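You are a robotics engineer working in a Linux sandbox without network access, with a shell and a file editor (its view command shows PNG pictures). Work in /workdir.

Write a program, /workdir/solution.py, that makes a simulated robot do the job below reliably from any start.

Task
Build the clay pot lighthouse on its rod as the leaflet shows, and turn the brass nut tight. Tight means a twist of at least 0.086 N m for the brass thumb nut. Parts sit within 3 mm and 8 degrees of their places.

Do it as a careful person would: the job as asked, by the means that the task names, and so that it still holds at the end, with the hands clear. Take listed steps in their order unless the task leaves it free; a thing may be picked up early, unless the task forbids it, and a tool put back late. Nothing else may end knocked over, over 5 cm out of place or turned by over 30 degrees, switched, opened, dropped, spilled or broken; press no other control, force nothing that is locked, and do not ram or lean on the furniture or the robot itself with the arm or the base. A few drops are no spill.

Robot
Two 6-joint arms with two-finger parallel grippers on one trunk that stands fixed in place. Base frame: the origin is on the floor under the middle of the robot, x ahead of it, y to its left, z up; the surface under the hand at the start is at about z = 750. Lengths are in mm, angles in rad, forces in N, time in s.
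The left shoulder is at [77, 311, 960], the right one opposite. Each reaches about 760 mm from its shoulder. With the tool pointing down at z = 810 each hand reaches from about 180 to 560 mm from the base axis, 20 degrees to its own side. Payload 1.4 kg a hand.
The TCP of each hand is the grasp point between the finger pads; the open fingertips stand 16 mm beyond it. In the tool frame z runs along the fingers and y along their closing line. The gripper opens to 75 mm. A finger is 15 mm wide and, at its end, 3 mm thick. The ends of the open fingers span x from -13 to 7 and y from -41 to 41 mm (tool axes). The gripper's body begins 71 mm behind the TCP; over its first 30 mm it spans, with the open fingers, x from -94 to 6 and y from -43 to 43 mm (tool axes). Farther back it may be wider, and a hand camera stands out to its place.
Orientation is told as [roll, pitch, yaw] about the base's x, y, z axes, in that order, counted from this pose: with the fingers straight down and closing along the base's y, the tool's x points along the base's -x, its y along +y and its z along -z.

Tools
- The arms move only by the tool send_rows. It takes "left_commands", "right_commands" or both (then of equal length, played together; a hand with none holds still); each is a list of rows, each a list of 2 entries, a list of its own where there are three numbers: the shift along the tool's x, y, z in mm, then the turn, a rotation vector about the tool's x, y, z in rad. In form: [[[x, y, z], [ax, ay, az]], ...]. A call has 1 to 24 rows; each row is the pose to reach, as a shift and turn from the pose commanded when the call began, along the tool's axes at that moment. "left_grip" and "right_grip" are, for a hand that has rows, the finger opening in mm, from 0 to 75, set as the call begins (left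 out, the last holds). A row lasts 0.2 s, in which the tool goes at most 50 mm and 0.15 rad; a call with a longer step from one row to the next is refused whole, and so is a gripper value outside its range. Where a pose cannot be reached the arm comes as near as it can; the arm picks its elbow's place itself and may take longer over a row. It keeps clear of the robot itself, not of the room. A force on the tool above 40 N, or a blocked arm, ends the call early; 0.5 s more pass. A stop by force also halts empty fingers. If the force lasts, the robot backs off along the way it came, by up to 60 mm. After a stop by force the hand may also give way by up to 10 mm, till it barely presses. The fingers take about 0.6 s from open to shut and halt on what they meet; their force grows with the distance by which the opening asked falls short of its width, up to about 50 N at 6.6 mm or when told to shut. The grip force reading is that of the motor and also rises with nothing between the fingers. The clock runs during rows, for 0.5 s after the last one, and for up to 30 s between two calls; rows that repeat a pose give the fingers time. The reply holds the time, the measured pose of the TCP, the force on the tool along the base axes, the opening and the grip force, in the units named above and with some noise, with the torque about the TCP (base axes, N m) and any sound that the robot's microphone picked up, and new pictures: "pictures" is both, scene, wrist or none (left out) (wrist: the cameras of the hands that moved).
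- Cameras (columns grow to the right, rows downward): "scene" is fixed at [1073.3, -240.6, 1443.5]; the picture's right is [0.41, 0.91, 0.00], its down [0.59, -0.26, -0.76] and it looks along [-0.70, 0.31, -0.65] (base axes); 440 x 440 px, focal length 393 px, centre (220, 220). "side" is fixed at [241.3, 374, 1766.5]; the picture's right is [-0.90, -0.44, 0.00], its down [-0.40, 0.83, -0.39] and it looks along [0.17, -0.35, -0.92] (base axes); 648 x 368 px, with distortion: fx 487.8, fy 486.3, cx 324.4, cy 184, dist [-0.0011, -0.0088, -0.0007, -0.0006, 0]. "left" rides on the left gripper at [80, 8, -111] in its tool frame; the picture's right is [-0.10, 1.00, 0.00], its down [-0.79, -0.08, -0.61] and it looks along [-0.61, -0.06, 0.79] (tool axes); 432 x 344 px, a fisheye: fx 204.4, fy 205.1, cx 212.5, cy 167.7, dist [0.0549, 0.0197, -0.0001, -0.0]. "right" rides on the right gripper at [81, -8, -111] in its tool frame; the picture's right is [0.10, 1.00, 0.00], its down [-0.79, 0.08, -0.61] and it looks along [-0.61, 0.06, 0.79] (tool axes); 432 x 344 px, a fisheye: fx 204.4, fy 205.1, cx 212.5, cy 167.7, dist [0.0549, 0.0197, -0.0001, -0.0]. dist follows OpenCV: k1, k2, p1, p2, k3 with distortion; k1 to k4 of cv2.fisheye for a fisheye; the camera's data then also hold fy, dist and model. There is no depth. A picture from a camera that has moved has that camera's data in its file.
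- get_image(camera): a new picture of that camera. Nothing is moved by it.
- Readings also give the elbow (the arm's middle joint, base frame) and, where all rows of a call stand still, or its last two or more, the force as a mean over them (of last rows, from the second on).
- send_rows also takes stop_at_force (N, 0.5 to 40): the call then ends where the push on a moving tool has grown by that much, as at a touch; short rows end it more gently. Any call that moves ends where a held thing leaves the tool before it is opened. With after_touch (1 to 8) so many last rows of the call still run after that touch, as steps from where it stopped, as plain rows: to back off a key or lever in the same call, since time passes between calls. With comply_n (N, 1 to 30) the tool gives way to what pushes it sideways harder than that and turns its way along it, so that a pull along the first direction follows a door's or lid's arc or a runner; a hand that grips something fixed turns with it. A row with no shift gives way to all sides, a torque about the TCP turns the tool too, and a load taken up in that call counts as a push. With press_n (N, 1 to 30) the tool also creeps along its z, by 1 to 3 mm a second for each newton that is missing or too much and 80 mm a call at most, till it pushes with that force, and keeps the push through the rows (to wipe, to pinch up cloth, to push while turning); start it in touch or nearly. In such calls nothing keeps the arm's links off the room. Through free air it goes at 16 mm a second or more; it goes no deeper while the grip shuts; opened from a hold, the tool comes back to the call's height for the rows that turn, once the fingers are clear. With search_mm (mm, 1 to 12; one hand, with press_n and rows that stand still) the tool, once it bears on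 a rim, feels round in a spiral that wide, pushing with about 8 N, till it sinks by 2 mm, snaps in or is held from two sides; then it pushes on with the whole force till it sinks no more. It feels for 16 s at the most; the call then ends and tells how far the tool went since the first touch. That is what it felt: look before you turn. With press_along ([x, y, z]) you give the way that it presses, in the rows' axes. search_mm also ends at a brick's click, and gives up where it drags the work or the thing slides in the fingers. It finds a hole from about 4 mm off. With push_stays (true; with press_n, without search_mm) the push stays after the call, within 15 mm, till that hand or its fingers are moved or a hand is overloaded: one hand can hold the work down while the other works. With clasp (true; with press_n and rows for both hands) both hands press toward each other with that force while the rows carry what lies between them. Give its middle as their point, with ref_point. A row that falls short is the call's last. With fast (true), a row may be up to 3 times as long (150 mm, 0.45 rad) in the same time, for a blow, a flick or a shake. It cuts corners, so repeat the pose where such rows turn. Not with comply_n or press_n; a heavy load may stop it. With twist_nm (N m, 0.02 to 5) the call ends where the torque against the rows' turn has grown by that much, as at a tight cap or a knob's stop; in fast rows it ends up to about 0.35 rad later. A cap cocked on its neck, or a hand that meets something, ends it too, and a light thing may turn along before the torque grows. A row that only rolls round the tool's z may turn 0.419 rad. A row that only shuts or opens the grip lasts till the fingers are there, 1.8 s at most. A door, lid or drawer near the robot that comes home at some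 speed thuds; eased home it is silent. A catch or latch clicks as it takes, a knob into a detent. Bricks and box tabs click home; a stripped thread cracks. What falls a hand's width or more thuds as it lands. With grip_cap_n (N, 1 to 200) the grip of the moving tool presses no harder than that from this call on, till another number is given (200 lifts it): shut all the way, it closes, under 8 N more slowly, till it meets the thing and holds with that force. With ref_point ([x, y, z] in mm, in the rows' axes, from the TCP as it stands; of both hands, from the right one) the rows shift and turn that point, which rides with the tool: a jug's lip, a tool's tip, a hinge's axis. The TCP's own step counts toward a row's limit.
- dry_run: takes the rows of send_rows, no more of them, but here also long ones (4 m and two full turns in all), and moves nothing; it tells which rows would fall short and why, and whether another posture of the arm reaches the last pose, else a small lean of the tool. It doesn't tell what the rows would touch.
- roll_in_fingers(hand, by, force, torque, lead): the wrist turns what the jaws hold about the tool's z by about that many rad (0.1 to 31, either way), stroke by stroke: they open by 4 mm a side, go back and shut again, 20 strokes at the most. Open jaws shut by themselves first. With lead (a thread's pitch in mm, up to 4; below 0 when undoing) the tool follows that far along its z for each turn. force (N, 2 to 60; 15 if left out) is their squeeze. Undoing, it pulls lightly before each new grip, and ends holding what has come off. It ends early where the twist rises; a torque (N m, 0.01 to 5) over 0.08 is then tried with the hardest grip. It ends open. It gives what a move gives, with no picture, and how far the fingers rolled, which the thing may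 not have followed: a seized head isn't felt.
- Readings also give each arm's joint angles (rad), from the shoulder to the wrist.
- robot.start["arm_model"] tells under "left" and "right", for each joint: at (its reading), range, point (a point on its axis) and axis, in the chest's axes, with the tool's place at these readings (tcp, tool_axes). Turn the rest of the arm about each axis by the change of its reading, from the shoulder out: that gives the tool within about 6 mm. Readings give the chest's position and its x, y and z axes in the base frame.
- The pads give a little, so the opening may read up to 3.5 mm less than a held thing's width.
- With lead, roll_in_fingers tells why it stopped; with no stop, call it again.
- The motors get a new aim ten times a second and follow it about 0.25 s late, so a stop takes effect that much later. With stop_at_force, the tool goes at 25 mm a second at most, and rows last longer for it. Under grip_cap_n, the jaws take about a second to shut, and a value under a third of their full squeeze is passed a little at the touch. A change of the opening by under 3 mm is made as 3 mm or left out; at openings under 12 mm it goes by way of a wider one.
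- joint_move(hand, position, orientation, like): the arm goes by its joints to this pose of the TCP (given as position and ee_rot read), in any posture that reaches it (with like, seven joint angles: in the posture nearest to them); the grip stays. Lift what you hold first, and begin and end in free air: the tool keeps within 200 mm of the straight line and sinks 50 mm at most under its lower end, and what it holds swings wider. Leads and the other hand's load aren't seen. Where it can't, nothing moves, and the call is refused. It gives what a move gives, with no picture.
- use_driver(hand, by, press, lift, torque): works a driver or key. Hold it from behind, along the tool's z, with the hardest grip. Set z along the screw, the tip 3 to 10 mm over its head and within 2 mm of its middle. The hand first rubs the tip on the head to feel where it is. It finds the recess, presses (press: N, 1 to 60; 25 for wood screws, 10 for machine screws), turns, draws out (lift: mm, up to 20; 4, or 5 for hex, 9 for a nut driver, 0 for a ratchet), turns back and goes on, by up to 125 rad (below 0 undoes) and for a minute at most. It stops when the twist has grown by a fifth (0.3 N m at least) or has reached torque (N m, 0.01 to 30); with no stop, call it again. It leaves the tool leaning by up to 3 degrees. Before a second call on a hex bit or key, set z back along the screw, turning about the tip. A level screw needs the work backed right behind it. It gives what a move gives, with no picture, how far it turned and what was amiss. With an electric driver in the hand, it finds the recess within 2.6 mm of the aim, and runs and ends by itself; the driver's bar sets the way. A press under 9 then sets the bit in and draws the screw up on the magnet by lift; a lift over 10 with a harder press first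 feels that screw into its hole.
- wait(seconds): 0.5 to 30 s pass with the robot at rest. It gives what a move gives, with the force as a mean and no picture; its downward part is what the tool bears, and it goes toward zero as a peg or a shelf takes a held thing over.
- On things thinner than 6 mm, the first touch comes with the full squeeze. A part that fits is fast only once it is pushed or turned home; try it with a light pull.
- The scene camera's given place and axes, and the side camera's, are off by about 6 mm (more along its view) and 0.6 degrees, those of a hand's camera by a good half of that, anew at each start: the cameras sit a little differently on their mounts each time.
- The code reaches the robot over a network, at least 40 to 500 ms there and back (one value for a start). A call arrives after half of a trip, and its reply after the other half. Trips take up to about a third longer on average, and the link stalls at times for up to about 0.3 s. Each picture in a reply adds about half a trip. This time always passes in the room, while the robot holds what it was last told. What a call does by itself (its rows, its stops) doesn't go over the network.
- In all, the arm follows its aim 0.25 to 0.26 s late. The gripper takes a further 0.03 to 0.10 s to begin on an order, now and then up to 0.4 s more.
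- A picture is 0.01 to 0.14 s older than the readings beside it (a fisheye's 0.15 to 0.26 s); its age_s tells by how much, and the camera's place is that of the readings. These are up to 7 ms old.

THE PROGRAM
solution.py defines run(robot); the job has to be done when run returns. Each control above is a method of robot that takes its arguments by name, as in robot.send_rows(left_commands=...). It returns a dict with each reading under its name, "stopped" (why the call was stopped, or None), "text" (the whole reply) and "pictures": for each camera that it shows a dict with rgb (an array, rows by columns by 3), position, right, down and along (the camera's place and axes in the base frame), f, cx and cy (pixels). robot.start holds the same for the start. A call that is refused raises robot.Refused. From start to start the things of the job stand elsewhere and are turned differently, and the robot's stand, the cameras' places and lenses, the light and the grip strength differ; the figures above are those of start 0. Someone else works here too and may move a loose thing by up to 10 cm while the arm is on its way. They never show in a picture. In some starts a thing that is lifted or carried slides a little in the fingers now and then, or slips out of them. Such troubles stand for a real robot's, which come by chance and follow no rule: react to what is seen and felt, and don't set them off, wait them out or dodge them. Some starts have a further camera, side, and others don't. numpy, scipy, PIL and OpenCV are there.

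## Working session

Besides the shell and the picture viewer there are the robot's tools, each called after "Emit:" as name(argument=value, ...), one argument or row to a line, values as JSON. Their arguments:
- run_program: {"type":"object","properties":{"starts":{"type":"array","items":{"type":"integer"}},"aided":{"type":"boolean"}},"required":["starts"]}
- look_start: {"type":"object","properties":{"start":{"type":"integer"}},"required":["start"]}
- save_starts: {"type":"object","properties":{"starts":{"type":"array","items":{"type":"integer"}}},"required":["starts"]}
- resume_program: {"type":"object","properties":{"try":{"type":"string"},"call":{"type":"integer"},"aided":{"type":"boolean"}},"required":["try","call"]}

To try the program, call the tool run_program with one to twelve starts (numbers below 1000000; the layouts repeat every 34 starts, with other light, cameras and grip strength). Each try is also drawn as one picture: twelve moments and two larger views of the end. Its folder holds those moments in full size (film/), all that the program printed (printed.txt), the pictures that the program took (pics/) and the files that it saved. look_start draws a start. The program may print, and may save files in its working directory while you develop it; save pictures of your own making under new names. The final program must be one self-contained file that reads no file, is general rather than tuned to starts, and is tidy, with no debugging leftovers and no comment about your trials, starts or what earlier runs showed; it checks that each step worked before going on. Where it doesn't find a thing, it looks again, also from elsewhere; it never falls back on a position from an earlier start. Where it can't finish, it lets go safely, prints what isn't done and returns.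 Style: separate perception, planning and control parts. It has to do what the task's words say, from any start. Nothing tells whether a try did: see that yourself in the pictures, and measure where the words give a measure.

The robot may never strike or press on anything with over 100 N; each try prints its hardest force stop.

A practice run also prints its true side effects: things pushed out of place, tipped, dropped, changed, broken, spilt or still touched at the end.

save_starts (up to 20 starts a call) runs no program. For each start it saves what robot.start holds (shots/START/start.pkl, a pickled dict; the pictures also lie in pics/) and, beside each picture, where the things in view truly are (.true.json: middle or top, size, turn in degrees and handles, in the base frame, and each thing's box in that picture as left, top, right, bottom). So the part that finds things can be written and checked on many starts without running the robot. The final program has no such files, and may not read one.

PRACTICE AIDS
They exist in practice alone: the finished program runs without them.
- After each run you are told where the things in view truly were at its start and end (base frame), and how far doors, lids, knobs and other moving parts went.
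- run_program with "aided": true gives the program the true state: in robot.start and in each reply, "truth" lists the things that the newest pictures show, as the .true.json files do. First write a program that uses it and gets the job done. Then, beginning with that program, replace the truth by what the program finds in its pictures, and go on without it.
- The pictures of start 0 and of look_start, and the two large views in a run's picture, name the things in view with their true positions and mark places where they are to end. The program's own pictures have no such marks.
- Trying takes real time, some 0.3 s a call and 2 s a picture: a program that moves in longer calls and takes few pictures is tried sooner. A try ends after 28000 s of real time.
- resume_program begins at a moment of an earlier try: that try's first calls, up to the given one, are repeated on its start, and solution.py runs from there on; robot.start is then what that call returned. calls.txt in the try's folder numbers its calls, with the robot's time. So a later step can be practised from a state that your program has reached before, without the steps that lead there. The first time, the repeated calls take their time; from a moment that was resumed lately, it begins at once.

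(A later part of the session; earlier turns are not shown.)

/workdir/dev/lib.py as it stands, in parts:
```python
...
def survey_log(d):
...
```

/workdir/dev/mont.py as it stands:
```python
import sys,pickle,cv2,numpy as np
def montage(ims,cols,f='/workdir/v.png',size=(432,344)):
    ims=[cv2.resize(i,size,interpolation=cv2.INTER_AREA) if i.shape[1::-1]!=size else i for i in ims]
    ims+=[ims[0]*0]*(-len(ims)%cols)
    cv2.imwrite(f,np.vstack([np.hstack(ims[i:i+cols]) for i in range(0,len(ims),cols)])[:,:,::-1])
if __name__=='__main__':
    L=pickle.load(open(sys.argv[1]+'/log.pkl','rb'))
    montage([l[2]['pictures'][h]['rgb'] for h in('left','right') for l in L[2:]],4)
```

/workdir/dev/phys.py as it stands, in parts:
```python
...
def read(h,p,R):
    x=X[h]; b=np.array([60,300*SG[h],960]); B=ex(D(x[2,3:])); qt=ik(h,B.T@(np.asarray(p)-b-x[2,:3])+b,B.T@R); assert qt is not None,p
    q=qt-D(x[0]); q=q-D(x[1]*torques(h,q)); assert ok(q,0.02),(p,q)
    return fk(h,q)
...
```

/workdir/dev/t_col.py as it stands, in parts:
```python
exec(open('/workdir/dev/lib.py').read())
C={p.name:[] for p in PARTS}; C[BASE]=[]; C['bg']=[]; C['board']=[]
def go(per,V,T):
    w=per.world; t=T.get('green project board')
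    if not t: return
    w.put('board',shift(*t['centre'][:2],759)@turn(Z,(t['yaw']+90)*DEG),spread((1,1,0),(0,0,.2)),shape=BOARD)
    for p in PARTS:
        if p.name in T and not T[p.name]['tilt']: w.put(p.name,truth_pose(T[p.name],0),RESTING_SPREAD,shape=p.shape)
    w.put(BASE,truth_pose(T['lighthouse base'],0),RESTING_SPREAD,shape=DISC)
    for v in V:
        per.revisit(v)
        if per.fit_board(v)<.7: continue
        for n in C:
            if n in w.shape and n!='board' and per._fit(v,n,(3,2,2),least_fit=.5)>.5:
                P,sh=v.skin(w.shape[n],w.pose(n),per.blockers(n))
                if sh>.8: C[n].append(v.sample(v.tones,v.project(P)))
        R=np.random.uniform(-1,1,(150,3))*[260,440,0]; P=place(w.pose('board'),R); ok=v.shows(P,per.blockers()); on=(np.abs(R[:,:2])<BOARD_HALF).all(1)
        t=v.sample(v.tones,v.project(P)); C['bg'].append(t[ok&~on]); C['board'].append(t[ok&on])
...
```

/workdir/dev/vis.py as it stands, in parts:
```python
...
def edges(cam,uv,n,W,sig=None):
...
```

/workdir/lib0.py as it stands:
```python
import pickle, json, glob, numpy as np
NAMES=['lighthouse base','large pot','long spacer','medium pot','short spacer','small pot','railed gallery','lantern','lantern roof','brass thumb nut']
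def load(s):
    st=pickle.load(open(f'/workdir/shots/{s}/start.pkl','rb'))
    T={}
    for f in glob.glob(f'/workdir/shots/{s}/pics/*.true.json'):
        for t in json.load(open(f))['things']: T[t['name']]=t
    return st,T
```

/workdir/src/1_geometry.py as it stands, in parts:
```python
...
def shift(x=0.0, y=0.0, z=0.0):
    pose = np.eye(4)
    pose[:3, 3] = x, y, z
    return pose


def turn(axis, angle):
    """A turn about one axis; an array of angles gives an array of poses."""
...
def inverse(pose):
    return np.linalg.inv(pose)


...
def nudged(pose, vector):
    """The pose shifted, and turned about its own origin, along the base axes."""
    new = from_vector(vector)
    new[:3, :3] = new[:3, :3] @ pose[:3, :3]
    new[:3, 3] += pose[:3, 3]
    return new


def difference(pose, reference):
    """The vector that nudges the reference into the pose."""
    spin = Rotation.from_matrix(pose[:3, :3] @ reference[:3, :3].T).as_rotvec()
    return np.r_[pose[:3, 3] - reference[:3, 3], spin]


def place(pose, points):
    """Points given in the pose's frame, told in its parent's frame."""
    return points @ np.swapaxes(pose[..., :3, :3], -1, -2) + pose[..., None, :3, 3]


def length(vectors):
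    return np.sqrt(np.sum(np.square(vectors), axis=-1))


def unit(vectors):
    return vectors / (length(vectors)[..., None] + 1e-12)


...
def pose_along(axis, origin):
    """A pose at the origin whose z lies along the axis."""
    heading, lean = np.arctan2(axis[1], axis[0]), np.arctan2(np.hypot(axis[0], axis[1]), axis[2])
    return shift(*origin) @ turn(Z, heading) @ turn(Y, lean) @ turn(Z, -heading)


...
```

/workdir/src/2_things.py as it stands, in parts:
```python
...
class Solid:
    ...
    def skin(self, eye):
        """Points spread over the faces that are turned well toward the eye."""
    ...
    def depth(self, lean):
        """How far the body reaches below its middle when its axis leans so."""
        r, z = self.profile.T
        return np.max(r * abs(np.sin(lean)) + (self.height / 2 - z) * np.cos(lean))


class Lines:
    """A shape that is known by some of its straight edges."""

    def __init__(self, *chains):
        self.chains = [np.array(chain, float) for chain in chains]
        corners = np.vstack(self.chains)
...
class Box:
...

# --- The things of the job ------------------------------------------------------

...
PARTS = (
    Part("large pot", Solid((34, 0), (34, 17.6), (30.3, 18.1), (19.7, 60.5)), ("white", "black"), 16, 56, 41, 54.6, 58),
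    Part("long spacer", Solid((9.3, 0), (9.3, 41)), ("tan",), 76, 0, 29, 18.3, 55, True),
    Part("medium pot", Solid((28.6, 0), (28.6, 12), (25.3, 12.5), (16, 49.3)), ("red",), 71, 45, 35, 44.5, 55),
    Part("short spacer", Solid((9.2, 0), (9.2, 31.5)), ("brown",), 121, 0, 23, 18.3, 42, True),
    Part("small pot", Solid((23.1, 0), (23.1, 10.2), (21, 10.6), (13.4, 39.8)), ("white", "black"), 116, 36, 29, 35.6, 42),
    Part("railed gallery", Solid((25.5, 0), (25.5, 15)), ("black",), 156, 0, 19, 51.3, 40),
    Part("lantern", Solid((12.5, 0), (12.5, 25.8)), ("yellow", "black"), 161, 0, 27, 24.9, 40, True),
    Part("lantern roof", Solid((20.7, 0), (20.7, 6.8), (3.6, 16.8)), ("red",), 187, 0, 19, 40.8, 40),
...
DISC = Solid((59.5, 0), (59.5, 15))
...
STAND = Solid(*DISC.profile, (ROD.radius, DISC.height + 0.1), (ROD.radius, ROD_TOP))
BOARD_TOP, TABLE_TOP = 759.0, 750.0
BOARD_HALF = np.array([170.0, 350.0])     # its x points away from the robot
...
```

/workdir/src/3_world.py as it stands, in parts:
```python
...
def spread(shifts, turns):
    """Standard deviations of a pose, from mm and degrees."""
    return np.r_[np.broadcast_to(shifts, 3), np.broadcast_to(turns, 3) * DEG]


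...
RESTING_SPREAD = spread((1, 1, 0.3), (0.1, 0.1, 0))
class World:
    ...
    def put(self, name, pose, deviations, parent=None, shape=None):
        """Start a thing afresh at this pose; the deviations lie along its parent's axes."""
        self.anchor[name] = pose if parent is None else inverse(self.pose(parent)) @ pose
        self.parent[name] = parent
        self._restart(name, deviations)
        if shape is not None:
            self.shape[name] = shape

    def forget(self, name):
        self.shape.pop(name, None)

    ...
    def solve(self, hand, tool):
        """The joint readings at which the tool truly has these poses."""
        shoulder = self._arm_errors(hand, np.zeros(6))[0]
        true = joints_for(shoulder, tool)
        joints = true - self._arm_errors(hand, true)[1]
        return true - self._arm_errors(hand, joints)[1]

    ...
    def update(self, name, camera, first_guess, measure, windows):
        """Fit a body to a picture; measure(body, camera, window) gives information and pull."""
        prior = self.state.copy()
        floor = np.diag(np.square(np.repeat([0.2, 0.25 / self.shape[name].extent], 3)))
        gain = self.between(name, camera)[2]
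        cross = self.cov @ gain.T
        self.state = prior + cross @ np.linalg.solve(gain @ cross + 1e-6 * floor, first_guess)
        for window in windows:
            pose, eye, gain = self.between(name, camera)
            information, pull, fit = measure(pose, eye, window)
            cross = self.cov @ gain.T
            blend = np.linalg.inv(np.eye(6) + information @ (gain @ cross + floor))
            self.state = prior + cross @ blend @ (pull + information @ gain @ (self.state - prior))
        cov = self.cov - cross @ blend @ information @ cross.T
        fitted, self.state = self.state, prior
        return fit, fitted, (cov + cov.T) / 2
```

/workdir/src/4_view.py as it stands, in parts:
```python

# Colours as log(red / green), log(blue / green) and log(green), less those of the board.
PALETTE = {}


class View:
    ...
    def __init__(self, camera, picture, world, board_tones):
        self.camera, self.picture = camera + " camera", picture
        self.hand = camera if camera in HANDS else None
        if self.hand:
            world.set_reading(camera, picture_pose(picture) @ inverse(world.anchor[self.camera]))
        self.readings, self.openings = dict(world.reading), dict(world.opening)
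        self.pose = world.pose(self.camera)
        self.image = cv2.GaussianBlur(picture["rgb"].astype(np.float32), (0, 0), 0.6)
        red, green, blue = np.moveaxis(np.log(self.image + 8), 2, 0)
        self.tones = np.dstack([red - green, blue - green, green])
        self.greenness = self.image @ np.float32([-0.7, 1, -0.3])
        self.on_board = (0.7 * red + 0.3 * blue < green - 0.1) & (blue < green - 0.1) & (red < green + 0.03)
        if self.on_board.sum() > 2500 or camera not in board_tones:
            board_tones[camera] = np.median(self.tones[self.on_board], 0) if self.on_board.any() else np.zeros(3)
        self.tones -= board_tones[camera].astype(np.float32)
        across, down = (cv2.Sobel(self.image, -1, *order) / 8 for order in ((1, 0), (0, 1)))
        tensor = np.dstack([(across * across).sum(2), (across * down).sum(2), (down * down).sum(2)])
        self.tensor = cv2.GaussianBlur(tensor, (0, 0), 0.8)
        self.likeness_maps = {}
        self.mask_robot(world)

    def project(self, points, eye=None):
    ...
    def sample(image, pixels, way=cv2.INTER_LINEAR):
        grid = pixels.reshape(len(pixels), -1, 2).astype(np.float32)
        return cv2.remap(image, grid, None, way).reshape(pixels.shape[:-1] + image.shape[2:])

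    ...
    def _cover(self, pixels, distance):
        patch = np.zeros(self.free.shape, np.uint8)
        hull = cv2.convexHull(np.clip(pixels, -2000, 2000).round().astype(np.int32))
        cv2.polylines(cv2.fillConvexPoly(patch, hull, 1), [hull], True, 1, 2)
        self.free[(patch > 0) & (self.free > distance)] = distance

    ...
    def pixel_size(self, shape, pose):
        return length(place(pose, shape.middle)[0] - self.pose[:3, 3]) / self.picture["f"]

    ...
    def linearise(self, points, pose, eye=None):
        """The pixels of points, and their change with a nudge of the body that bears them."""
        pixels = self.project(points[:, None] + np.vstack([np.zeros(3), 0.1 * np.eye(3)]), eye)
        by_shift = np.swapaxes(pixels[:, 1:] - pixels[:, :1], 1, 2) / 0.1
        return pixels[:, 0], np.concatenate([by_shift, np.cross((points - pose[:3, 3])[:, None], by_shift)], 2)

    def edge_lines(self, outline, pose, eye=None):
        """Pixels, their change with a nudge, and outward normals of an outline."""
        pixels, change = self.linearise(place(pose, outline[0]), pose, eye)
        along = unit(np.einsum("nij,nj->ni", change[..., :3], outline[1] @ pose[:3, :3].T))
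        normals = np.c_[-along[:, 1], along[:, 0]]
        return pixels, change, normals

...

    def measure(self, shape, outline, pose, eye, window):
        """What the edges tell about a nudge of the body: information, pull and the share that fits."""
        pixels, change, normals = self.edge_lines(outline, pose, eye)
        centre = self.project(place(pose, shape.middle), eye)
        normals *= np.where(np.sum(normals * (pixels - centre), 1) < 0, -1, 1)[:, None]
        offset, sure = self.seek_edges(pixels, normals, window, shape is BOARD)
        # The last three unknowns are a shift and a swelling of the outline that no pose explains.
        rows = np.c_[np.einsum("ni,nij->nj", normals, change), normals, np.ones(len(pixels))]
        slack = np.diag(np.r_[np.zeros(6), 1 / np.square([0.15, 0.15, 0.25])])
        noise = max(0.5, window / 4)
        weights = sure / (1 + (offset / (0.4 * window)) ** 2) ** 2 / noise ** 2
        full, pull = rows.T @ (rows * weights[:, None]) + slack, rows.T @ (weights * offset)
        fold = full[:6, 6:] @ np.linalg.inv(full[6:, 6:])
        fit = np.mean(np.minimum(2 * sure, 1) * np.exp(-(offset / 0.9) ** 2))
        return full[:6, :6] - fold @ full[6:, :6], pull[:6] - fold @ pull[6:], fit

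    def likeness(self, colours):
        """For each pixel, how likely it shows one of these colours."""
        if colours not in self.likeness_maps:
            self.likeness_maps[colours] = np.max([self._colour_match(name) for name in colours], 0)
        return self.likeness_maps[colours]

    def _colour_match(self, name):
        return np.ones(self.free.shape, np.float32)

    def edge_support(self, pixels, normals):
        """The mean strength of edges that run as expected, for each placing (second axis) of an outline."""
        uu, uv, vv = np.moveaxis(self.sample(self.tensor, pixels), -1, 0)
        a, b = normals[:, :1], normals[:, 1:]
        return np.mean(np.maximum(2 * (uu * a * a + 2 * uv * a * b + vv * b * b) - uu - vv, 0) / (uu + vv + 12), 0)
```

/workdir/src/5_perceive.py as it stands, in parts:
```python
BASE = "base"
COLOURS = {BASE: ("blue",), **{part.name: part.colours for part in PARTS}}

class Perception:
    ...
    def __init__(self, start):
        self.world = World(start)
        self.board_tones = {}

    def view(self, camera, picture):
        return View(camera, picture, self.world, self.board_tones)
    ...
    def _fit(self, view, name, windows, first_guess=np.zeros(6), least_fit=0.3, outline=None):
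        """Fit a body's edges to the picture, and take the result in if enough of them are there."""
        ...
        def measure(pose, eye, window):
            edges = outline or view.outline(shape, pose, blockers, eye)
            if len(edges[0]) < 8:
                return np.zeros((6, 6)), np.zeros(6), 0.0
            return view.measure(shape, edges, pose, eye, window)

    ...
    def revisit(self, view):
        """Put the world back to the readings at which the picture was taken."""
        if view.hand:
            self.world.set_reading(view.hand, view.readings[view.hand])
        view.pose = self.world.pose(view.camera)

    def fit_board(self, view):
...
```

View /workdir/v.png

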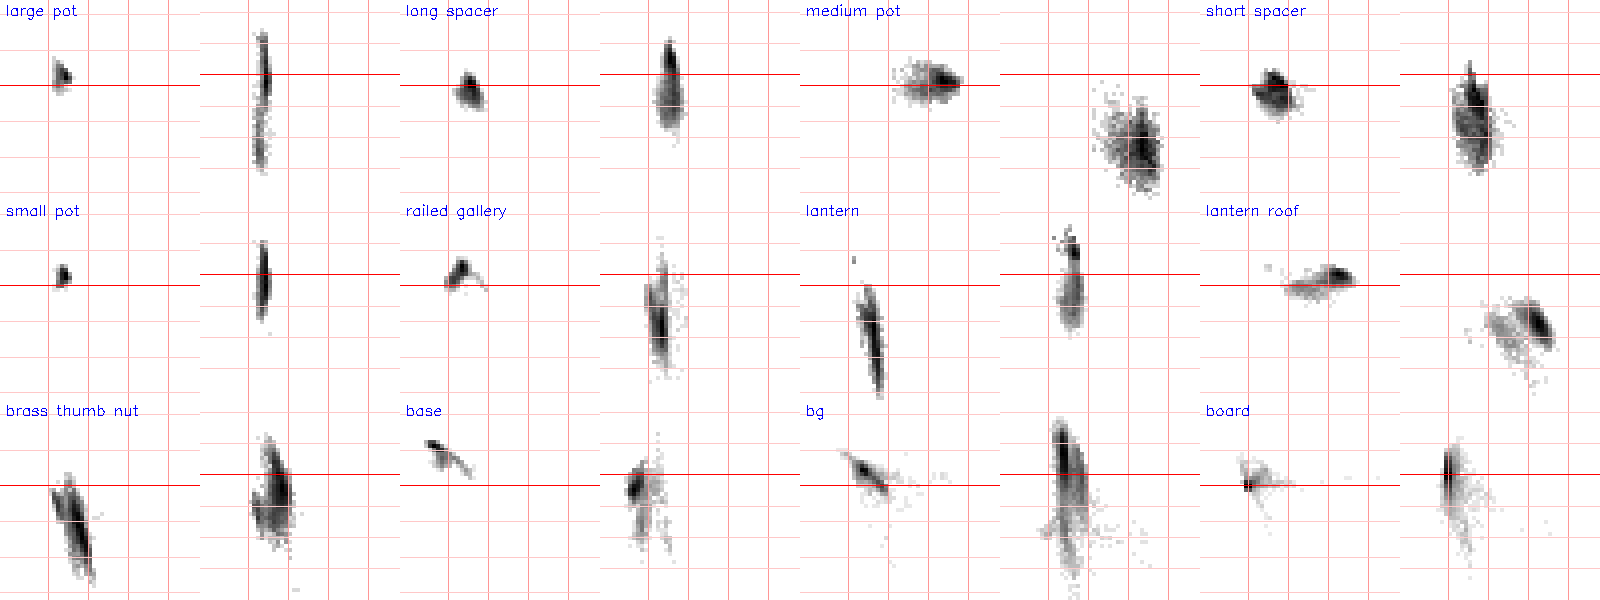

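```bash
cd /workdir; python3 - <<'E'
s=open('src/4_view.py').read()
s=s.replace('''# Colours as log(red / green), log(blue / green) and log(green), less those of the board.
PALETTE = {}
''','''# Mean and spread of log(red / green), log(blue / green) and log(green), less those of the board.
PALETTE = {
    "white": ((0.21, 0.14, 0.05), (0.05, 0.07, 0.42)),
    "black": ((0.16, 0.2, -1.0), (0.06, 0.09, 0.35)),
    "tan": ((0.3, -0.05, -0.05), (0.055, 0.08, 0.36)),
    "brown": ((0.4, -0.06, -0.75), (0.1, 0.11, 0.33)),
    "red": ((1.12, 0.08, -1.0), (0.22, 0.13, 0.4)),
    "yellow": ((0.32, -0.9, 0.12), (0.065, 0.33, 0.38)),
    "brass": ((0.39, -0.62, -0.35), (0.1, 0.26, 0.42)),
    "blue": ((-0.14, 0.52, -0.25), (0.07, 0.11, 0.35)),
}
''')
a=s.index("    def likeness"); b=s.index("    def edge_support")
s=s[:a]+'''    def likeness(self, colours):
        """For each pixel, how well it matches one of these colours."""
        if colours not in self.likeness_maps:
            misfit = np.min([np.square((self.tones - np.float32(mean)) / np.float32(deviation)).sum(2)
                             for mean, deviation in map(PALETTE.get, colours)], 0)
            self.likeness_maps[colours] = 1 / (1 + np.square(misfit / 7))
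        return self.likeness_maps[colours]

    def rate(self, shape, colours, pose, nudges, blockers):
        """Edge support, own colour and colour round about for nudges of a body, and its visible share."""
        outline, (skin, share) = self.outline(shape, pose, blockers), self.skin(shape, pose, blockers)
        if len(outline[0]) < 8 or len(skin) < 3:
            return np.zeros((3, len(nudges))), 0.0
        pixels, change, normals = self.edge_lines(outline, pose)
        skin_pixels, skin_change = self.linearise(skin, pose)
        rim = cv2.convexHull(pixels.astype(np.float32), returnPoints=False)[:, 0]
        outward = unit(pixels[rim] - self.project(place(pose, shape.middle)))
        moved = pixels[:, None] + np.swapaxes(change @ nudges.T, 1, 2)
        inside = skin_pixels[:, None] + np.swapaxes(skin_change @ nudges.T, 1, 2)
        own, around = (self.sample(self.likeness(colours), where).mean(0)
                       for where in (inside, moved[rim] + 3 * outward[:, None]))
        return np.array([self.edge_support(moved, normals), own, around]), share

'''+s[b:]
s=s.replace("def measure(self, shape, outline, pose, eye, window):","def measure(self, shape, outline, pose, eye, window, play=0.15):").replace("np.square([0.15, 0.15, 0.25])","np.square([play, play, 0.25])")
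s=s.replace('''        if self.hand:
            v, u = np.mgrid''','''        for piece in PLATFORM_PIECES:
            if np.all((piece - self.pose[:3, 3]) @ self.pose[:3, 2] > 0):
                self._cover(self.project(piece), length(piece - self.pose[:3, 3]).max())
        if self.hand:
            v, u = np.mgrid''')
open('src/4_view.py','w').write(s)

s=open('src/2_things.py').read()
s=s.replace('''        return np.max(r * abs(np.sin(lean)) + (self.height / 2 - z) * np.cos(lean))
''','''        return np.max(r * abs(np.sin(lean)) + (self.height / 2 - z) * np.cos(lean))

    def resting_leans(self):
        """The leans of the axis at which the body rests on a flat top."""
        leans = np.arange(-1, 182) * DEG
        depths = np.array([self.depth(lean) for lean in leans])
        return leans[1:-1][(depths[1:-1] < depths[:-2]) & (depths[1:-1] < depths[2:])]
''')
s=s.replace('''# --- The things of the job''','''PLATFORM = Box((-60, -450, 800), (168, 450, 890))      # the beam that the arms stand on
PLATFORM_PIECES = [np.array(list(itertools.product((x, x + 76), (y, y + 75), (850, 890))), float)
                   for x in (16, 92) for y in range(-450, 450, 75)]


# --- The things of the job''')
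s=s.replace('''

PLATFORM = Box''','''
PLATFORM = Box''')
open('src/2_things.py','w').write(s)

s=open('src/3_world.py').read()
s=s.replace('''        fitted, self.state = self.state, prior
        return fit, fitted, (cov + cov.T) / 2''','''        fitted, self.state = self.state, prior
        moved = gain @ (fitted - prior)
        surprise = moved @ np.linalg.solve(gain @ cross + floor, moved)
        return fit * (surprise < 45), fitted, (cov + cov.T) / 2''')
open('src/3_world.py','w').write(s)

s=open('src/5_perceive.py').read()
s=s.replace('''        self.board_tones = {}
''','''        self.board_tones = {}
        self.missed = set()
''')
s+='''
    def fit_body(self, view, name):
        """Look for a body near where it is expected; None if the picture cannot show it."""
        world, shape = self.world, self.world.shape[name]
        pose, doubt = world.pose(name), world.doubt(name, view.camera)
        pixel, change = view.linearise(place(pose, shape.middle), pose)
        if not np.all(np.abs(pixel[0] - np.array(view.free.shape[::-1]) / 2) < view.free.shape[::-1]):
            return None
        scatter = change[0] @ doubt @ change[0].T
        deviations, axes = np.linalg.eigh(scatter + 0.1 * np.eye(2))
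        counts = np.clip(np.ceil(3.5 * np.sqrt(deviations)), 1, 24).astype(int)
        steps = np.array(list(itertools.product(*(np.linspace(-3.5, 3.5, 2 * n + 1) for n in counts))))
        nudges = (steps * np.sqrt(deviations)) @ axes.T @ np.linalg.solve(scatter + 0.1 * np.eye(2), change[0] @ doubt)
        (edges, own, around), share = view.rate(shape, COLOURS[name], pose, nudges, self.blockers(name))
        if share < 0.2:
            return None
        best = np.argmax(edges + 0.5 * (own - around) - 0.01 * np.sum(steps ** 2, 1))
        swing = np.sqrt(np.trace(doubt[3:, 3:])) * shape.extent / view.pixel_size(shape, pose)
        windows = [w for w in (8, 6, 4) if w < 2 * swing] + [3, 2, 2]
        least = 0.4
        found = own[best] > 0.3 and self._fit(view, name, windows, nudges[best], least) >= least
        if DEBUG: DEBUG.append((name, view.camera, share, edges[best], own[best], around[best], found))
        return found if found or share > 0.7 else None

    def track(self, view, first=()):
        """Take in all that a picture shows; gives the names of the bodies seen."""
        world, seen = self.world, set()
        self.fit_board(view)
        bodies = [name for name in COLOURS if name in world.shape and world.parent[name] != BASE]
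        for name in sorted(bodies, key=lambda name: name not in first):
            found = self.fit_body(view, name)
            if found:
                seen.add(name)
        return seen

    def ground(self, point):
        """The height of the top under a point, and the way out over the board's nearest edge."""
        board = self.world.pose("board")
        local = place(inverse(board), point)[0, :2]
        beyond = np.abs(local) - BOARD_HALF
        side = beyond.argmax()
        return TABLE_TOP if beyond[side] > 0 else BOARD_TOP, abs(beyond[side]), np.sign(local[side]) * board[:3, side]

    def spots(self, name, shape, views, count):
        """Places on and round the board where the views agree on a patch of the body's colour."""
        cell, reach = 3.0, BOARD_HALF + 130
        flat = np.meshgrid(np.arange(-reach[0], reach[0], cell), np.arange(-reach[1], reach[1], cell))
        grid = place(self.world.pose("board"), np.dstack(flat + (np.full(flat[0].shape, 0.5 * shape.height - 2),)))
        votes, weights = np.zeros(grid.shape[:2]), np.zeros(grid.shape[:2])
        for view in views:
            pixels, distance = view.project(grid), length(grid - view.pose[:3, 3])
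            weight = (view.sample(view.free, pixels, cv2.INTER_NEAREST) > distance) * view.picture["f"] / distance
            votes += weight * view.sample(view.likeness(COLOURS[name]), pixels)
            weights += weight
        votes /= weights + 0.15
        inner, outer = (cv2.GaussianBlur(votes, (0, 0), k * shape.radius / cell) for k in (0.4, 1.3))
        patch, spots = inner - 0.9 * outer, []
        for other in self.world.shape.keys() & COLOURS.keys() - {name}:
            if self.world.parent[other] is None:
                body = DISC if other == BASE else self.world.shape[other]
                patch[body.distance(place(inverse(self.world.pose(other)), grid)) < 3] = 0
        for _ in range(count):
            best = np.unravel_index(patch.argmax(), patch.shape)
            if patch[best] < 0.06:
                break
            spots.append(grid[best])
            patch[length(grid - grid[best]) < shape.radius + 12] = 0
        return spots

    def attitudes(self, name, shape, spot):
        """Poses in which a body could rest at a spot, each with its freedom and how unusual it is."""
        top, to_edge, outward = self.ground(spot)
        at_edge = to_edge < shape.extent and name != BASE
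        reversible = any(part.reversible for part in PARTS if part.name == name)
        leans = [lean for lean in shape.resting_leans() if name != BASE and 0 < lean < (2 if reversible else 4)]
        options = [(0.0, 0.0, top, 0.0)]
        for lean in leans:
            headings = np.arange(0, 180 if reversible else 360, 22.5) if lean < 3.1 else [0]
            options += [(lean, heading * DEG, top, 0.06) for heading in headings]
        if at_edge:
            heading = np.arctan2(outward[1], outward[0])
            options += [(lean * DEG, heading, TABLE_TOP, 0.03) for lean in (13, 22, 33, 45, 65)]
        for lean, heading, top, unusual in options:
            axis = turn(Z, heading)[:3, :3] @ (np.sin(lean), 0, np.cos(lean))
            pose = pose_along(axis, (*spot[:2], top + shape.depth(lean))) @ shift(*-shape.middle)
            lying = 0.1 < lean < 3.1
            if at_edge and lean > 0:
                freedom = spread(4, (9, 9, 9))
            else:
                freedom = spread((5, 5, 3 if lying else 0.4), (1, 1, 12) if lying else 0.2)
            yield pose, freedom, unusual

    def _merit(self, name, shape, pose, views, nudges, blockers):
        """How well each nudge of a pose explains the views, leaving room for views that are blocked."""
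        rated = [view.rate(shape, COLOURS[name], pose, nudges, blockers) for view in views]
        merits = np.array([edges + 0.5 * own - 0.3 * around for (edges, own, around), _ in rated])
        weights = np.array([share / view.pixel_size(shape, pose) for view, (_, share) in zip(views, rated)])
        weights = weights * (0.2 + np.maximum(merits.max(1), 0))
        return weights @ merits / (weights.sum() + 0.02)

    def _settle_pose(self, shape, guess, freedom, views, blockers):
        """Fit one pose to the edges of several views whose cameras are known."""
        pose, prior = guess, np.diag(1 / np.square(freedom + 1e-6))
        for window in (4, 3, 2, 2):
            information, pull = prior.copy(), -prior @ difference(pose, guess)
            for view in views:
                outline = view.outline(shape, pose, blockers)
                if len(outline[0]) >= 8:
                    more, harder, _ = view.measure(shape, outline, pose, view.pose, window, play=0.6)
                    information, pull = information + more, pull + harder
            pose = nudged(pose, np.linalg.solve(information, pull))
        return pose

    def examine(self, name, spot, views):
        """The merit, pose and freedom of the best way in which the body can be at a spot."""
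        shape, blockers = SHAPES[name], self.blockers(name)
        upright = shift(*spot[:2], BOARD_TOP)
        worth = [view.skin(shape, upright, blockers)[1] / view.pixel_size(shape, upright) for view in views]
        views = [views[k] for k in np.argsort(worth)[::-1][:6] if worth[k] > 0]
        if not views:
            return 0.0, upright, RESTING_SPREAD
        steps = np.linspace(-1, 1, 9) * (5 + 0.2 * shape.radius)
        nudges = np.array([(x, y, 0, 0, 0, 0) for x in steps for y in steps])
        tried = []
        for pose, freedom, unusual in self.attitudes(name, shape, spot):
            merits = self._merit(name, shape, pose, views, nudges, blockers)
            tried.append((merits.max() - unusual, nudged(pose, nudges[merits.argmax()]), freedom, unusual))
            if len(tried) == 1 and merits.max() < 0.15:
                break
        results = []
        for _, guess, freedom, unusual in sorted(tried, key=lambda entry: -entry[0])[:3]:
            pose = self._settle_pose(shape, guess, freedom, views, blockers)
            results.append((self._merit(name, shape, pose, views, np.zeros((1, 6)), blockers)[0] - unusual, pose, freedom))
        return max(results, key=lambda entry: entry[0])

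    def search(self, names, views):
        """Find bodies anywhere on or near the board; gives the names of those found."""
        world, offers, found = self.world, [], set()
        for name in names:
            world.forget(name)
        for name in names:
            for spot in self.spots(name, SHAPES[name], views, 3):
                offers.append((name, *self.examine(name, spot, views)))
        if DEBUG: DEBUG.append(offers)
        for name, merit, pose, freedom in sorted(offers, key=lambda offer: -offer[1]):
            middle = place(pose, SHAPES[name].middle)
            taken = any(world.shape[other].distance(place(inverse(world.pose(other)), middle)) < 4 for other in found)
            if name not in found and not taken and merit > LEAST_MERIT:
                world.put(name, pose, np.minimum(freedom, spread(2.5, 6)), shape=STAND if name == BASE else SHAPES[name])
                found.add(name)
        return found
'''
s=s.replace('''COLOURS = {''','''DEBUG = []
LEAST_MERIT = 0.45
SHAPES = {BASE: DISC, **{part.name: part.shape for part in PARTS}}
COLOURS = {''')
open('src/5_perceive.py','w').write(s)
E
cat >> dev/lib.py <<'E'
def report(w,T,names=None):
    t=T['green project board']; b=w.pose('board'); Bt=shift(*t['centre'][:2],759)@turn(Z,(t['yaw']+90)*DEG); out=[]
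    if 'lighthouse base' in T and BASE in w.shape: pass
    for n in names or COLOURS:
        t=T.get('lighthouse base' if n==BASE else n)
        if n not in w.shape: out.append(n+' MISSING'); continue
        if not t: continue
        p=Bt@inverse(b)@w.pose(n); e=place(p,w.shape[n].middle)[0]-t['centre']; tl=np.degrees(np.arccos(np.clip(p[2,2],-1,1)))
        if length(e)>3 or abs(tl-t['tilt'])>3 or t['tilt']: out.append(f"{n} e{e.round()} tilt {tl:.0f}/{t['tilt']}")
    return out
E
cat > dev/t_det.py <<'E'
exec(open('/workdir/dev/lib.py').read())
DEBUG.append(0)
for d in sys.argv[1:]:
    per,V,T,ff=survey_log(d); w=per.world; t0=time.time()
    for v in V: per.revisit(v); per.fit_board(v)
    per.search([BASE],V); w.cov*=2
    for v in V: per.revisit(v); per.track(v)
    t1=time.time(); per.search([p.name for p in PARTS],V); t2=time.time(); off=DEBUG[-1]
    print(d,round(t1-t0),round(t2-t1),report(w,T))
    print('  ',' | '.join(n[:7]+' '+' '.join('%.2f'%o[1] for o in off if o[0]==n) for n in list(COLOURS)[1:]))
    w.cov*=2; del DEBUG[1:]
    for v in V: per.revisit(v); per.track(v)
    print('  ',round(time.time()-t2),report(w,T),'found',sum(d[-1] for d in DEBUG[1:]),'missed',[(d[0][:7],d[1][:2]) for d in DEBUG[1:] if not d[-1] and d[2]>.7])
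E
python3 dev/t_det.py runs/021_start*
```

```text
runs/021_start13 1 8 ['large pot e[-380.    4.   -8.] tilt 0/14', 'long spacer e[-4.  2.  4.] tilt 52/62', 'short spacer e[0. 0. 0.] tilt 90/90', 'brass thumb nut e[ 2.  1. -3.] tilt 153/0']
   large p 0.67 0.69 0.67 | long sp 0.58 0.94 1.02 | medium  1.24 0.85 0.57 | short s 0.98 0.68 0.59 | small p 1.21 0.67 0.68 | railed  1.04 0.61 0.80 | lantern 1.16 0.55 0.79 | lantern 1.30 0.73 0.79 | brass t 1.01 0.82 0.64
   1 ['large pot e[-381.   -4.   -8.] tilt 0/14', 'long spacer e[1. 1. 1.] tilt 62/62', 'short spacer e[-0. -0.  1.] tilt 90/90', 'brass thumb nut e[ 2.  1. -4.] tilt 154/0'] found 117 missed [('large p', 'si'), ('large p', 'ri'), ('large p', 'le')]
runs/021_start17 1 7 ['small pot MISSING', 'brass thumb nut e[ 3.  1. -5.] tilt 153/43']
   large p 1.25 0.75 0.66 | long sp 1.10 0.51 0.53 | medium  1.20 0.76 0.76 | short s 0.80 0.87 0.54 | small p 0.68 0.77 0.74 | railed  0.99 0.67 0.52 | lantern 1.20 0.72 0.61 | lantern 1.26 0.79 0.82 | brass t 0.87 0.83 0.58
   1 ['small pot MISSING', 'brass thumb nut e[ 3.  1. -4.] tilt 153/43'] found 122 missed [('brass t', 'le')]
runs/021_start2 1 7 ['large pot e[ -43. -450.    2.] tilt 0/12', 'short spacer e[ 1. -0.  1.] tilt 89/90', 'lantern e[-416.  417.  -10.] tilt 90/0', 'brass thumb nut e[-1. -0. -2.] tilt 154/0']
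   large p 0.68 0.79 0.54 | long sp 0.49 1.07 0.88 | medium  1.22 0.84 0.58 | short s 0.75 0.82 0.47 | small p 0.90 1.21 0.47 | railed  1.23 0.62 0.51 | lantern 0.70 0.40 0.46 | lantern 1.32 0.75 0.78 | brass t 0.93 0.58 0.80
   1 ['large pot e[ -43. -450.    2.] tilt 0/12', 'short spacer e[ 1. -0.  2.] tilt 89/90', 'lantern e[-417.  420.  -10.] tilt 90/0', 'brass thumb nut e[-1. -1. -5.] tilt 153/0'] found 91 missed [('large p', 'sc'), ('large p', 'si'), ('large p', 'ri'), ('large p', 'le'), ('large p', 'ri'), ('large p', 'sc'), ('large p', 'ri'), ('large p', 'le'), ('large p', 'le'), ('large p', 'sc'), ('large p', 'ri'), ('large p', 'le')]
runs/021_start6 1 7 ['large pot e[-474. -307.   -2.] tilt 115/14', 'lantern roof e[ 2. -3. -8.] tilt 157/24', 'brass thumb nut e[ 3. -3. -3.] tilt 154/0']
   large p 0.75 0.52 0.75 | long sp 0.57 1.00 0.71 | medium  1.20 0.66 0.61 | short s 0.88 0.71 0.54 | small p 0.86 1.21 0.38 | railed  1.15 0.21 0.49 | lantern 1.03 0.63 0.48 | lantern 1.24 0.75 0.73 | brass t 0.96 0.70 0.59
   1 ['large pot e[-477. -302.   -6.] tilt 116/14', 'lantern roof e[ 2. -3. -8.] tilt 158/24', 'brass thumb nut e[ 3. -3. -4.] tilt 155/0'] found 105 missed []
```

```bash
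cd /workdir; python3 - <<'E'
s=open('src/5_perceive.py').read()
a=s.index("        votes, weights = np.zeros(grid.shape[:2])"); b=s.index("        votes /= weights")
s=s[:a]+'''        votes, weights = np.zeros(grid.shape[:2]), np.zeros(grid.shape[:2])
        for view in views:
            eye = view.pose[:3, 3]
            pixels, distance = view.project(grid), length(grid - eye)
            weight = (view.sample(view.free, pixels, cv2.INTER_NEAREST) > distance) * view.picture["f"] / distance
            vote = view.sample(view.likeness(COLOURS[name]), pixels)
            # A colour that is common beside the board tells little there.
            behind = eye + (grid - eye) * (eye[2] - BOARD_TOP) / (eye[2] - grid[0, 0, 2])
            beside = np.any(np.abs(place(inverse(board), behind)[..., :2]) > BOARD_HALF - 2, -1)
            if np.any(beside & (weight > 0)):
                vote[beside] *= (1 - vote[beside & (weight > 0)].mean()) ** 2
            votes, weights = votes + weight * vote, weights + weight
'''+s[b:]
s=s.replace('''        cell, reach = 3.0, BOARD_HALF + 130''','''        cell, reach, board = 3.0, BOARD_HALF + 130, self.world.pose("board")''').replace('''grid = place(self.world.pose("board"), np.dstack''','''grid = place(board, np.dstack''')
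s=s.replace("(lean, heading * DEG, top, 0.06)","(lean, heading * DEG, top, 0.05 if lean < 2.1 else 0.2)")
s=s.replace("edges + 0.5 * own - 0.3 * around","edges + 0.5 * (own - around)")
open('src/5_perceive.py','w').write(s)
E
cat > dev/t_det2.py <<'E'
exec(open('/workdir/dev/lib.py').read())
DEBUG.append(0)
for d in sys.argv[1:]:
    per,V,T,ff=survey_log(d); w=per.world
    for v in V: per.revisit(v); per.fit_board(v)
    per.search([BASE],V); w.cov*=2
    for v in V: per.revisit(v); per.track(v)
    bl=per.blockers(); per.search([p.name for p in PARTS],V); off=DEBUG[-1]; print(d,report(w,T))
    t=T['green project board']; G=shift(*t['centre'][:2],759)@turn(Z,(t['yaw']+90)*DEG)@inverse(w.pose('board'))
    for n in list(COLOURS)[1:]:
        line=n[:9].ljust(9)
        for o in sorted([o for o in off if o[0]==n],key=lambda o:-o[1])[:2]:
            sh=SHAPES[n]; c=place(G@o[2],sh.middle)[0]; who=min(COLOURS,key=lambda m:length(c-T.get(m,{'centre':[0,0,0]})['centre'])); who=('TRUE' if who==n else who[:6]) if length(c-T[who]['centre'])<15 else '--'
            R=[];W=[]
            for v in V:
                r,s=v.rate(sh,COLOURS[n],o[2],np.zeros((1,6)),bl)
                if s>.5: R.append(np.r_[r[:,0],v.measure(sh,v.outline(sh,o[2],bl),o[2],v.pose,2)[2]]); W.append(1/v.pixel_size(sh,o[2]))
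            line+=' | %-6s %.2f %s'%(who,o[1],np.array(R)[np.argsort(W)[-6:]].mean(0) if R else '')
        if d[-1] in '27': print(line)
E
python3 dev/t_det2.py runs/021_start*
```

```text
runs/021_start13 ['large pot e[-30.  -4.   8.] tilt 44/14', 'long spacer e[ 34.  97. -10.] tilt 90/62', 'short spacer e[0. 0. 0.] tilt 90/90', 'brass thumb nut e[ 4.  1. -0.] tilt 91/0']
runs/021_start17 ['brass thumb nut e[1. 1. 1.] tilt 13/43']
large pot | TRUE   1.20 [0.84 0.94 0.21 0.7 ] | --     0.51 [0.42 0.55 0.38 0.28]
long spac | TRUE   1.09 [0.66 0.92 0.06 0.78] | small  0.46 [0.38 0.42 0.17 0.41]
medium po | TRUE   1.19 [0.77 0.9  0.06 0.71] | --     0.76 [0.75 0.2  0.08 0.39]
short spa | TRUE   0.83 [0.58 0.7  0.2  0.71] | long s 0.77 [0.53 0.63 0.16 0.45]
small pot | TRUE   0.82 [0.59 0.94 0.47 0.57] | railed 0.77 [0.57 0.85 0.44 0.36]
railed ga | TRUE   0.95 [0.68 0.78 0.18 0.7 ] | --     0.63 [0.51 0.43 0.15 0.45]
lantern   | TRUE   1.17 [0.79 0.89 0.15 0.83] | railed 0.66 [0.4  0.85 0.35 0.37]
lantern r | TRUE   1.25 [0.82 0.92 0.05 0.87] | --     0.66 [0.46 0.9  0.51 0.44]
brass thu | TRUE   0.78 [0.46 0.87 0.19 0.63] | lanter 0.64 [0.46 0.73 0.28 0.48]
runs/021_start2 ['large pot e[ -43. -450.    2.] tilt 0/12', 'short spacer e[ 1. -0.  1.] tilt 89/90', 'lantern MISSING']
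large pot | --     0.77 [0.44 0.69 0.12 0.29] | small  0.63 [0.42 0.71 0.26 0.3 ]
long spac | TRUE   1.06 [0.67 0.83 0.06 0.81] | --     0.83 [0.61 0.72 0.25 0.69]
medium po | TRUE   1.20 [0.79 0.9  0.07 0.74] | --     0.83 [0.54 0.72 0.05 0.27]
short spa | TRUE   0.80 [0.56 0.81 0.19 0.77] | long s 0.72 [0.48 0.63 0.15 0.59]
small pot | TRUE   1.16 [0.79 0.97 0.24 0.75] | railed 0.85 [0.49 0.95 0.22 0.41]
railed ga | TRUE   1.20 [0.83 0.87 0.14 0.82] | --     0.61 [0.58 0.42 0.29 0.48]
lantern   | railed 0.56 [0.3  0.88 0.47 0.36] | railed 0.48 [0.28 0.87 0.58 0.33]
lantern r | TRUE   1.31 [0.86 0.95 0.05 0.8 ] | --     0.66 [0.41 0.87 0.43 0.43]
brass thu | TRUE   0.79 [0.45 0.77 0.15 0.65] | lanter 0.72 [0.61 0.58 0.41 0.49]
runs/021_start6 ['large pot e[-474. -286.   -1.] tilt 115/14', 'lantern roof e[-1.  0.  1.] tilt 23/24']
```

```bash
cd /workdir; python3 - <<'E'
s=open('src/2_things.py').read()
s=s.replace('(13.4, 39.8)), ("white", "black")','(13.4, 39.8)), ("white",)').replace('("yellow", "black")','("yellow",)')
open('src/2_things.py','w').write(s)
s=open('src/5_perceive.py').read()
s=s.replace("vote = view.sample(view.likeness(COLOURS[name]), pixels)","vote = view.sample(view.likeness(COLOURS[name][:1]), pixels)")
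s=s.replace("at_edge = to_edge < shape.extent and name != BASE","at_edge = to_edge < 1.3 * shape.extent and name != BASE")
a=s.index("    def _merit"); b=s.index("    def _settle_pose")
s=s[:a]+'''    def _merit(self, name, shape, pose, views, blockers, nudges=None):
        """How well a pose, or each nudge of it, explains the views, of which some may be blocked."""
        merits, weights = [], []
        for view in views:
            (edges, own, around), share = view.rate(shape, COLOURS[name], pose, STILL if nudges is None else nudges, blockers)
            if nudges is None and share > 0:
                edges = (edges + view.measure(shape, view.outline(shape, pose, blockers), pose, view.pose, 2)[2]) / 2
            merits.append(edges * np.minimum(own / 0.6, 1) + 0.5 * (own - around))
            weights.append(share / view.pixel_size(shape, pose) * (0.4 + max(merits[-1].max(), 0)))
        return np.dot(weights, merits) / (sum(weights) + 0.02)

'''+s[b:]
a=s.index("        steps = np.linspace(-1, 1, 9)"); b=s.index("    def search")
s=s[:a]+'''        steps = np.arange(-1, 1.001, 1 / round(2 + 0.3 * shape.radius)) * (5 + 0.7 * shape.radius)
        nudges = np.array([(x, y, 0, 0, 0, 0) for x in steps for y in steps])
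        tried = []
        for pose, freedom, unusual in self.attitudes(name, shape, spot):
            merits = self._merit(name, shape, pose, views, blockers, nudges)
            tried.append((merits.max() - unusual, nudged(pose, nudges[merits.argmax()]), freedom, unusual))
            if not 0.15 < tried[0][0] < 1.1:
                break
        results = []
        for _, guess, freedom, unusual in sorted(tried[1:], key=lambda entry: -entry[0])[:3] + tried[:1]:
            pose = self._settle_pose(shape, guess, freedom, views, blockers)
            results.append((self._merit(name, shape, pose, views, blockers)[0] - unusual, pose, freedom))
        return max(results, key=lambda entry: entry[0])

'''+s[b:]
s=s.replace('''                offers.append((name, *self.examine(name, spot, views)))
''','''                offers.append((name, *self.examine(name, spot, views)))
                if offers[-1][1] > 1.0:
                    break
''')
s=s.replace("LEAST_MERIT = 0.45","LEAST_MERIT = 0.45\nSTILL = np.zeros((1, 6))")
open('src/5_perceive.py','w').write(s)
E
python3 dev/t_det.py runs/021_start* | cut -c1-330
```

```text
runs/021_start13 1 5 ['large pot e[-10.   1.   2.] tilt 25/14', 'long spacer e[ 20. 105.   4.] tilt 0/62', 'short spacer e[ 0. -0.  0.] tilt 90/90', 'brass thumb nut e[ 3. -1.  0.] tilt 91/0']
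   large p 0.55 0.73 0.52 | long sp 0.38 0.53 0.06 | medium  1.19 | short s 1.03 | small p 1.17 | railed  1.04 | lantern 1.21 | lantern 1.32 | brass t 0.97 0.63 0.56
   1 ['large pot e[-3.  1. -1.] tilt 18/14', 'long spacer e[ 20. 107.   3.] tilt 0/62', 'short spacer e[-0. -0.  1.] tilt 88/90', 'brass thumb nut e[ 3. -1. -1.] tilt 94/0'] found 120 missed [('long sp', 'si'), ('long sp', 'ri'), ('long sp', 'le'), ('long sp', 'ri'), ('long sp', 'ri')]
runs/021_start17 1 6 ['brass thumb nut e[1. 1. 0.] tilt 15/43']
   large p 1.13 | long sp 1.15 | medium  1.17 | short s 0.74 0.88 0.16 | small p 0.83 0.56 0.60 | railed  0.98 0.52 0.46 | lantern 1.23 | lantern 1.27 | brass t 0.67 0.50 0.88
   1 ['brass thumb nut e[1. 1. 1.] tilt 17/43'] found 132 missed [('brass t', 'le')]
runs/021_start2 1 6 ['large pot e[-1.  0. -1.] tilt 13/12', 'short spacer e[ 1. -0.  1.] tilt 89/90']
   large p 0.59 0.95 0.68 | long sp 1.13 | medium  1.18 | short s 0.77 0.90 0.50 | small p 1.15 | railed  1.20 | lantern 0.38 1.15 | lantern 1.33 | brass t 0.88 0.60 0.64
   1 ['large pot e[-0.  0. -1.] tilt 13/12', 'short spacer e[ 1. -0.  2.] tilt 89/90'] found 126 missed []
runs/021_start6 1 6 ['large pot e[-1.  0. -1.] tilt 14/14', 'lantern roof e[-1.  0.  1.] tilt 23/24', 'brass thumb nut e[ 2. -3. -0.] tilt 0/0']
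   large p 0.67 0.94 0.57 | long sp 1.07 | medium  1.14 | short s 0.61 0.93 0.15 | small p 1.17 | railed  1.10 | lantern 1.11 | lantern 1.20 | brass t 0.89 0.64 0.53
   1 ['large pot e[-1.  0. -1.] tilt 14/14', 'lantern roof e[-1. -0.  1.] tilt 22/24'] found 118 missed []
```

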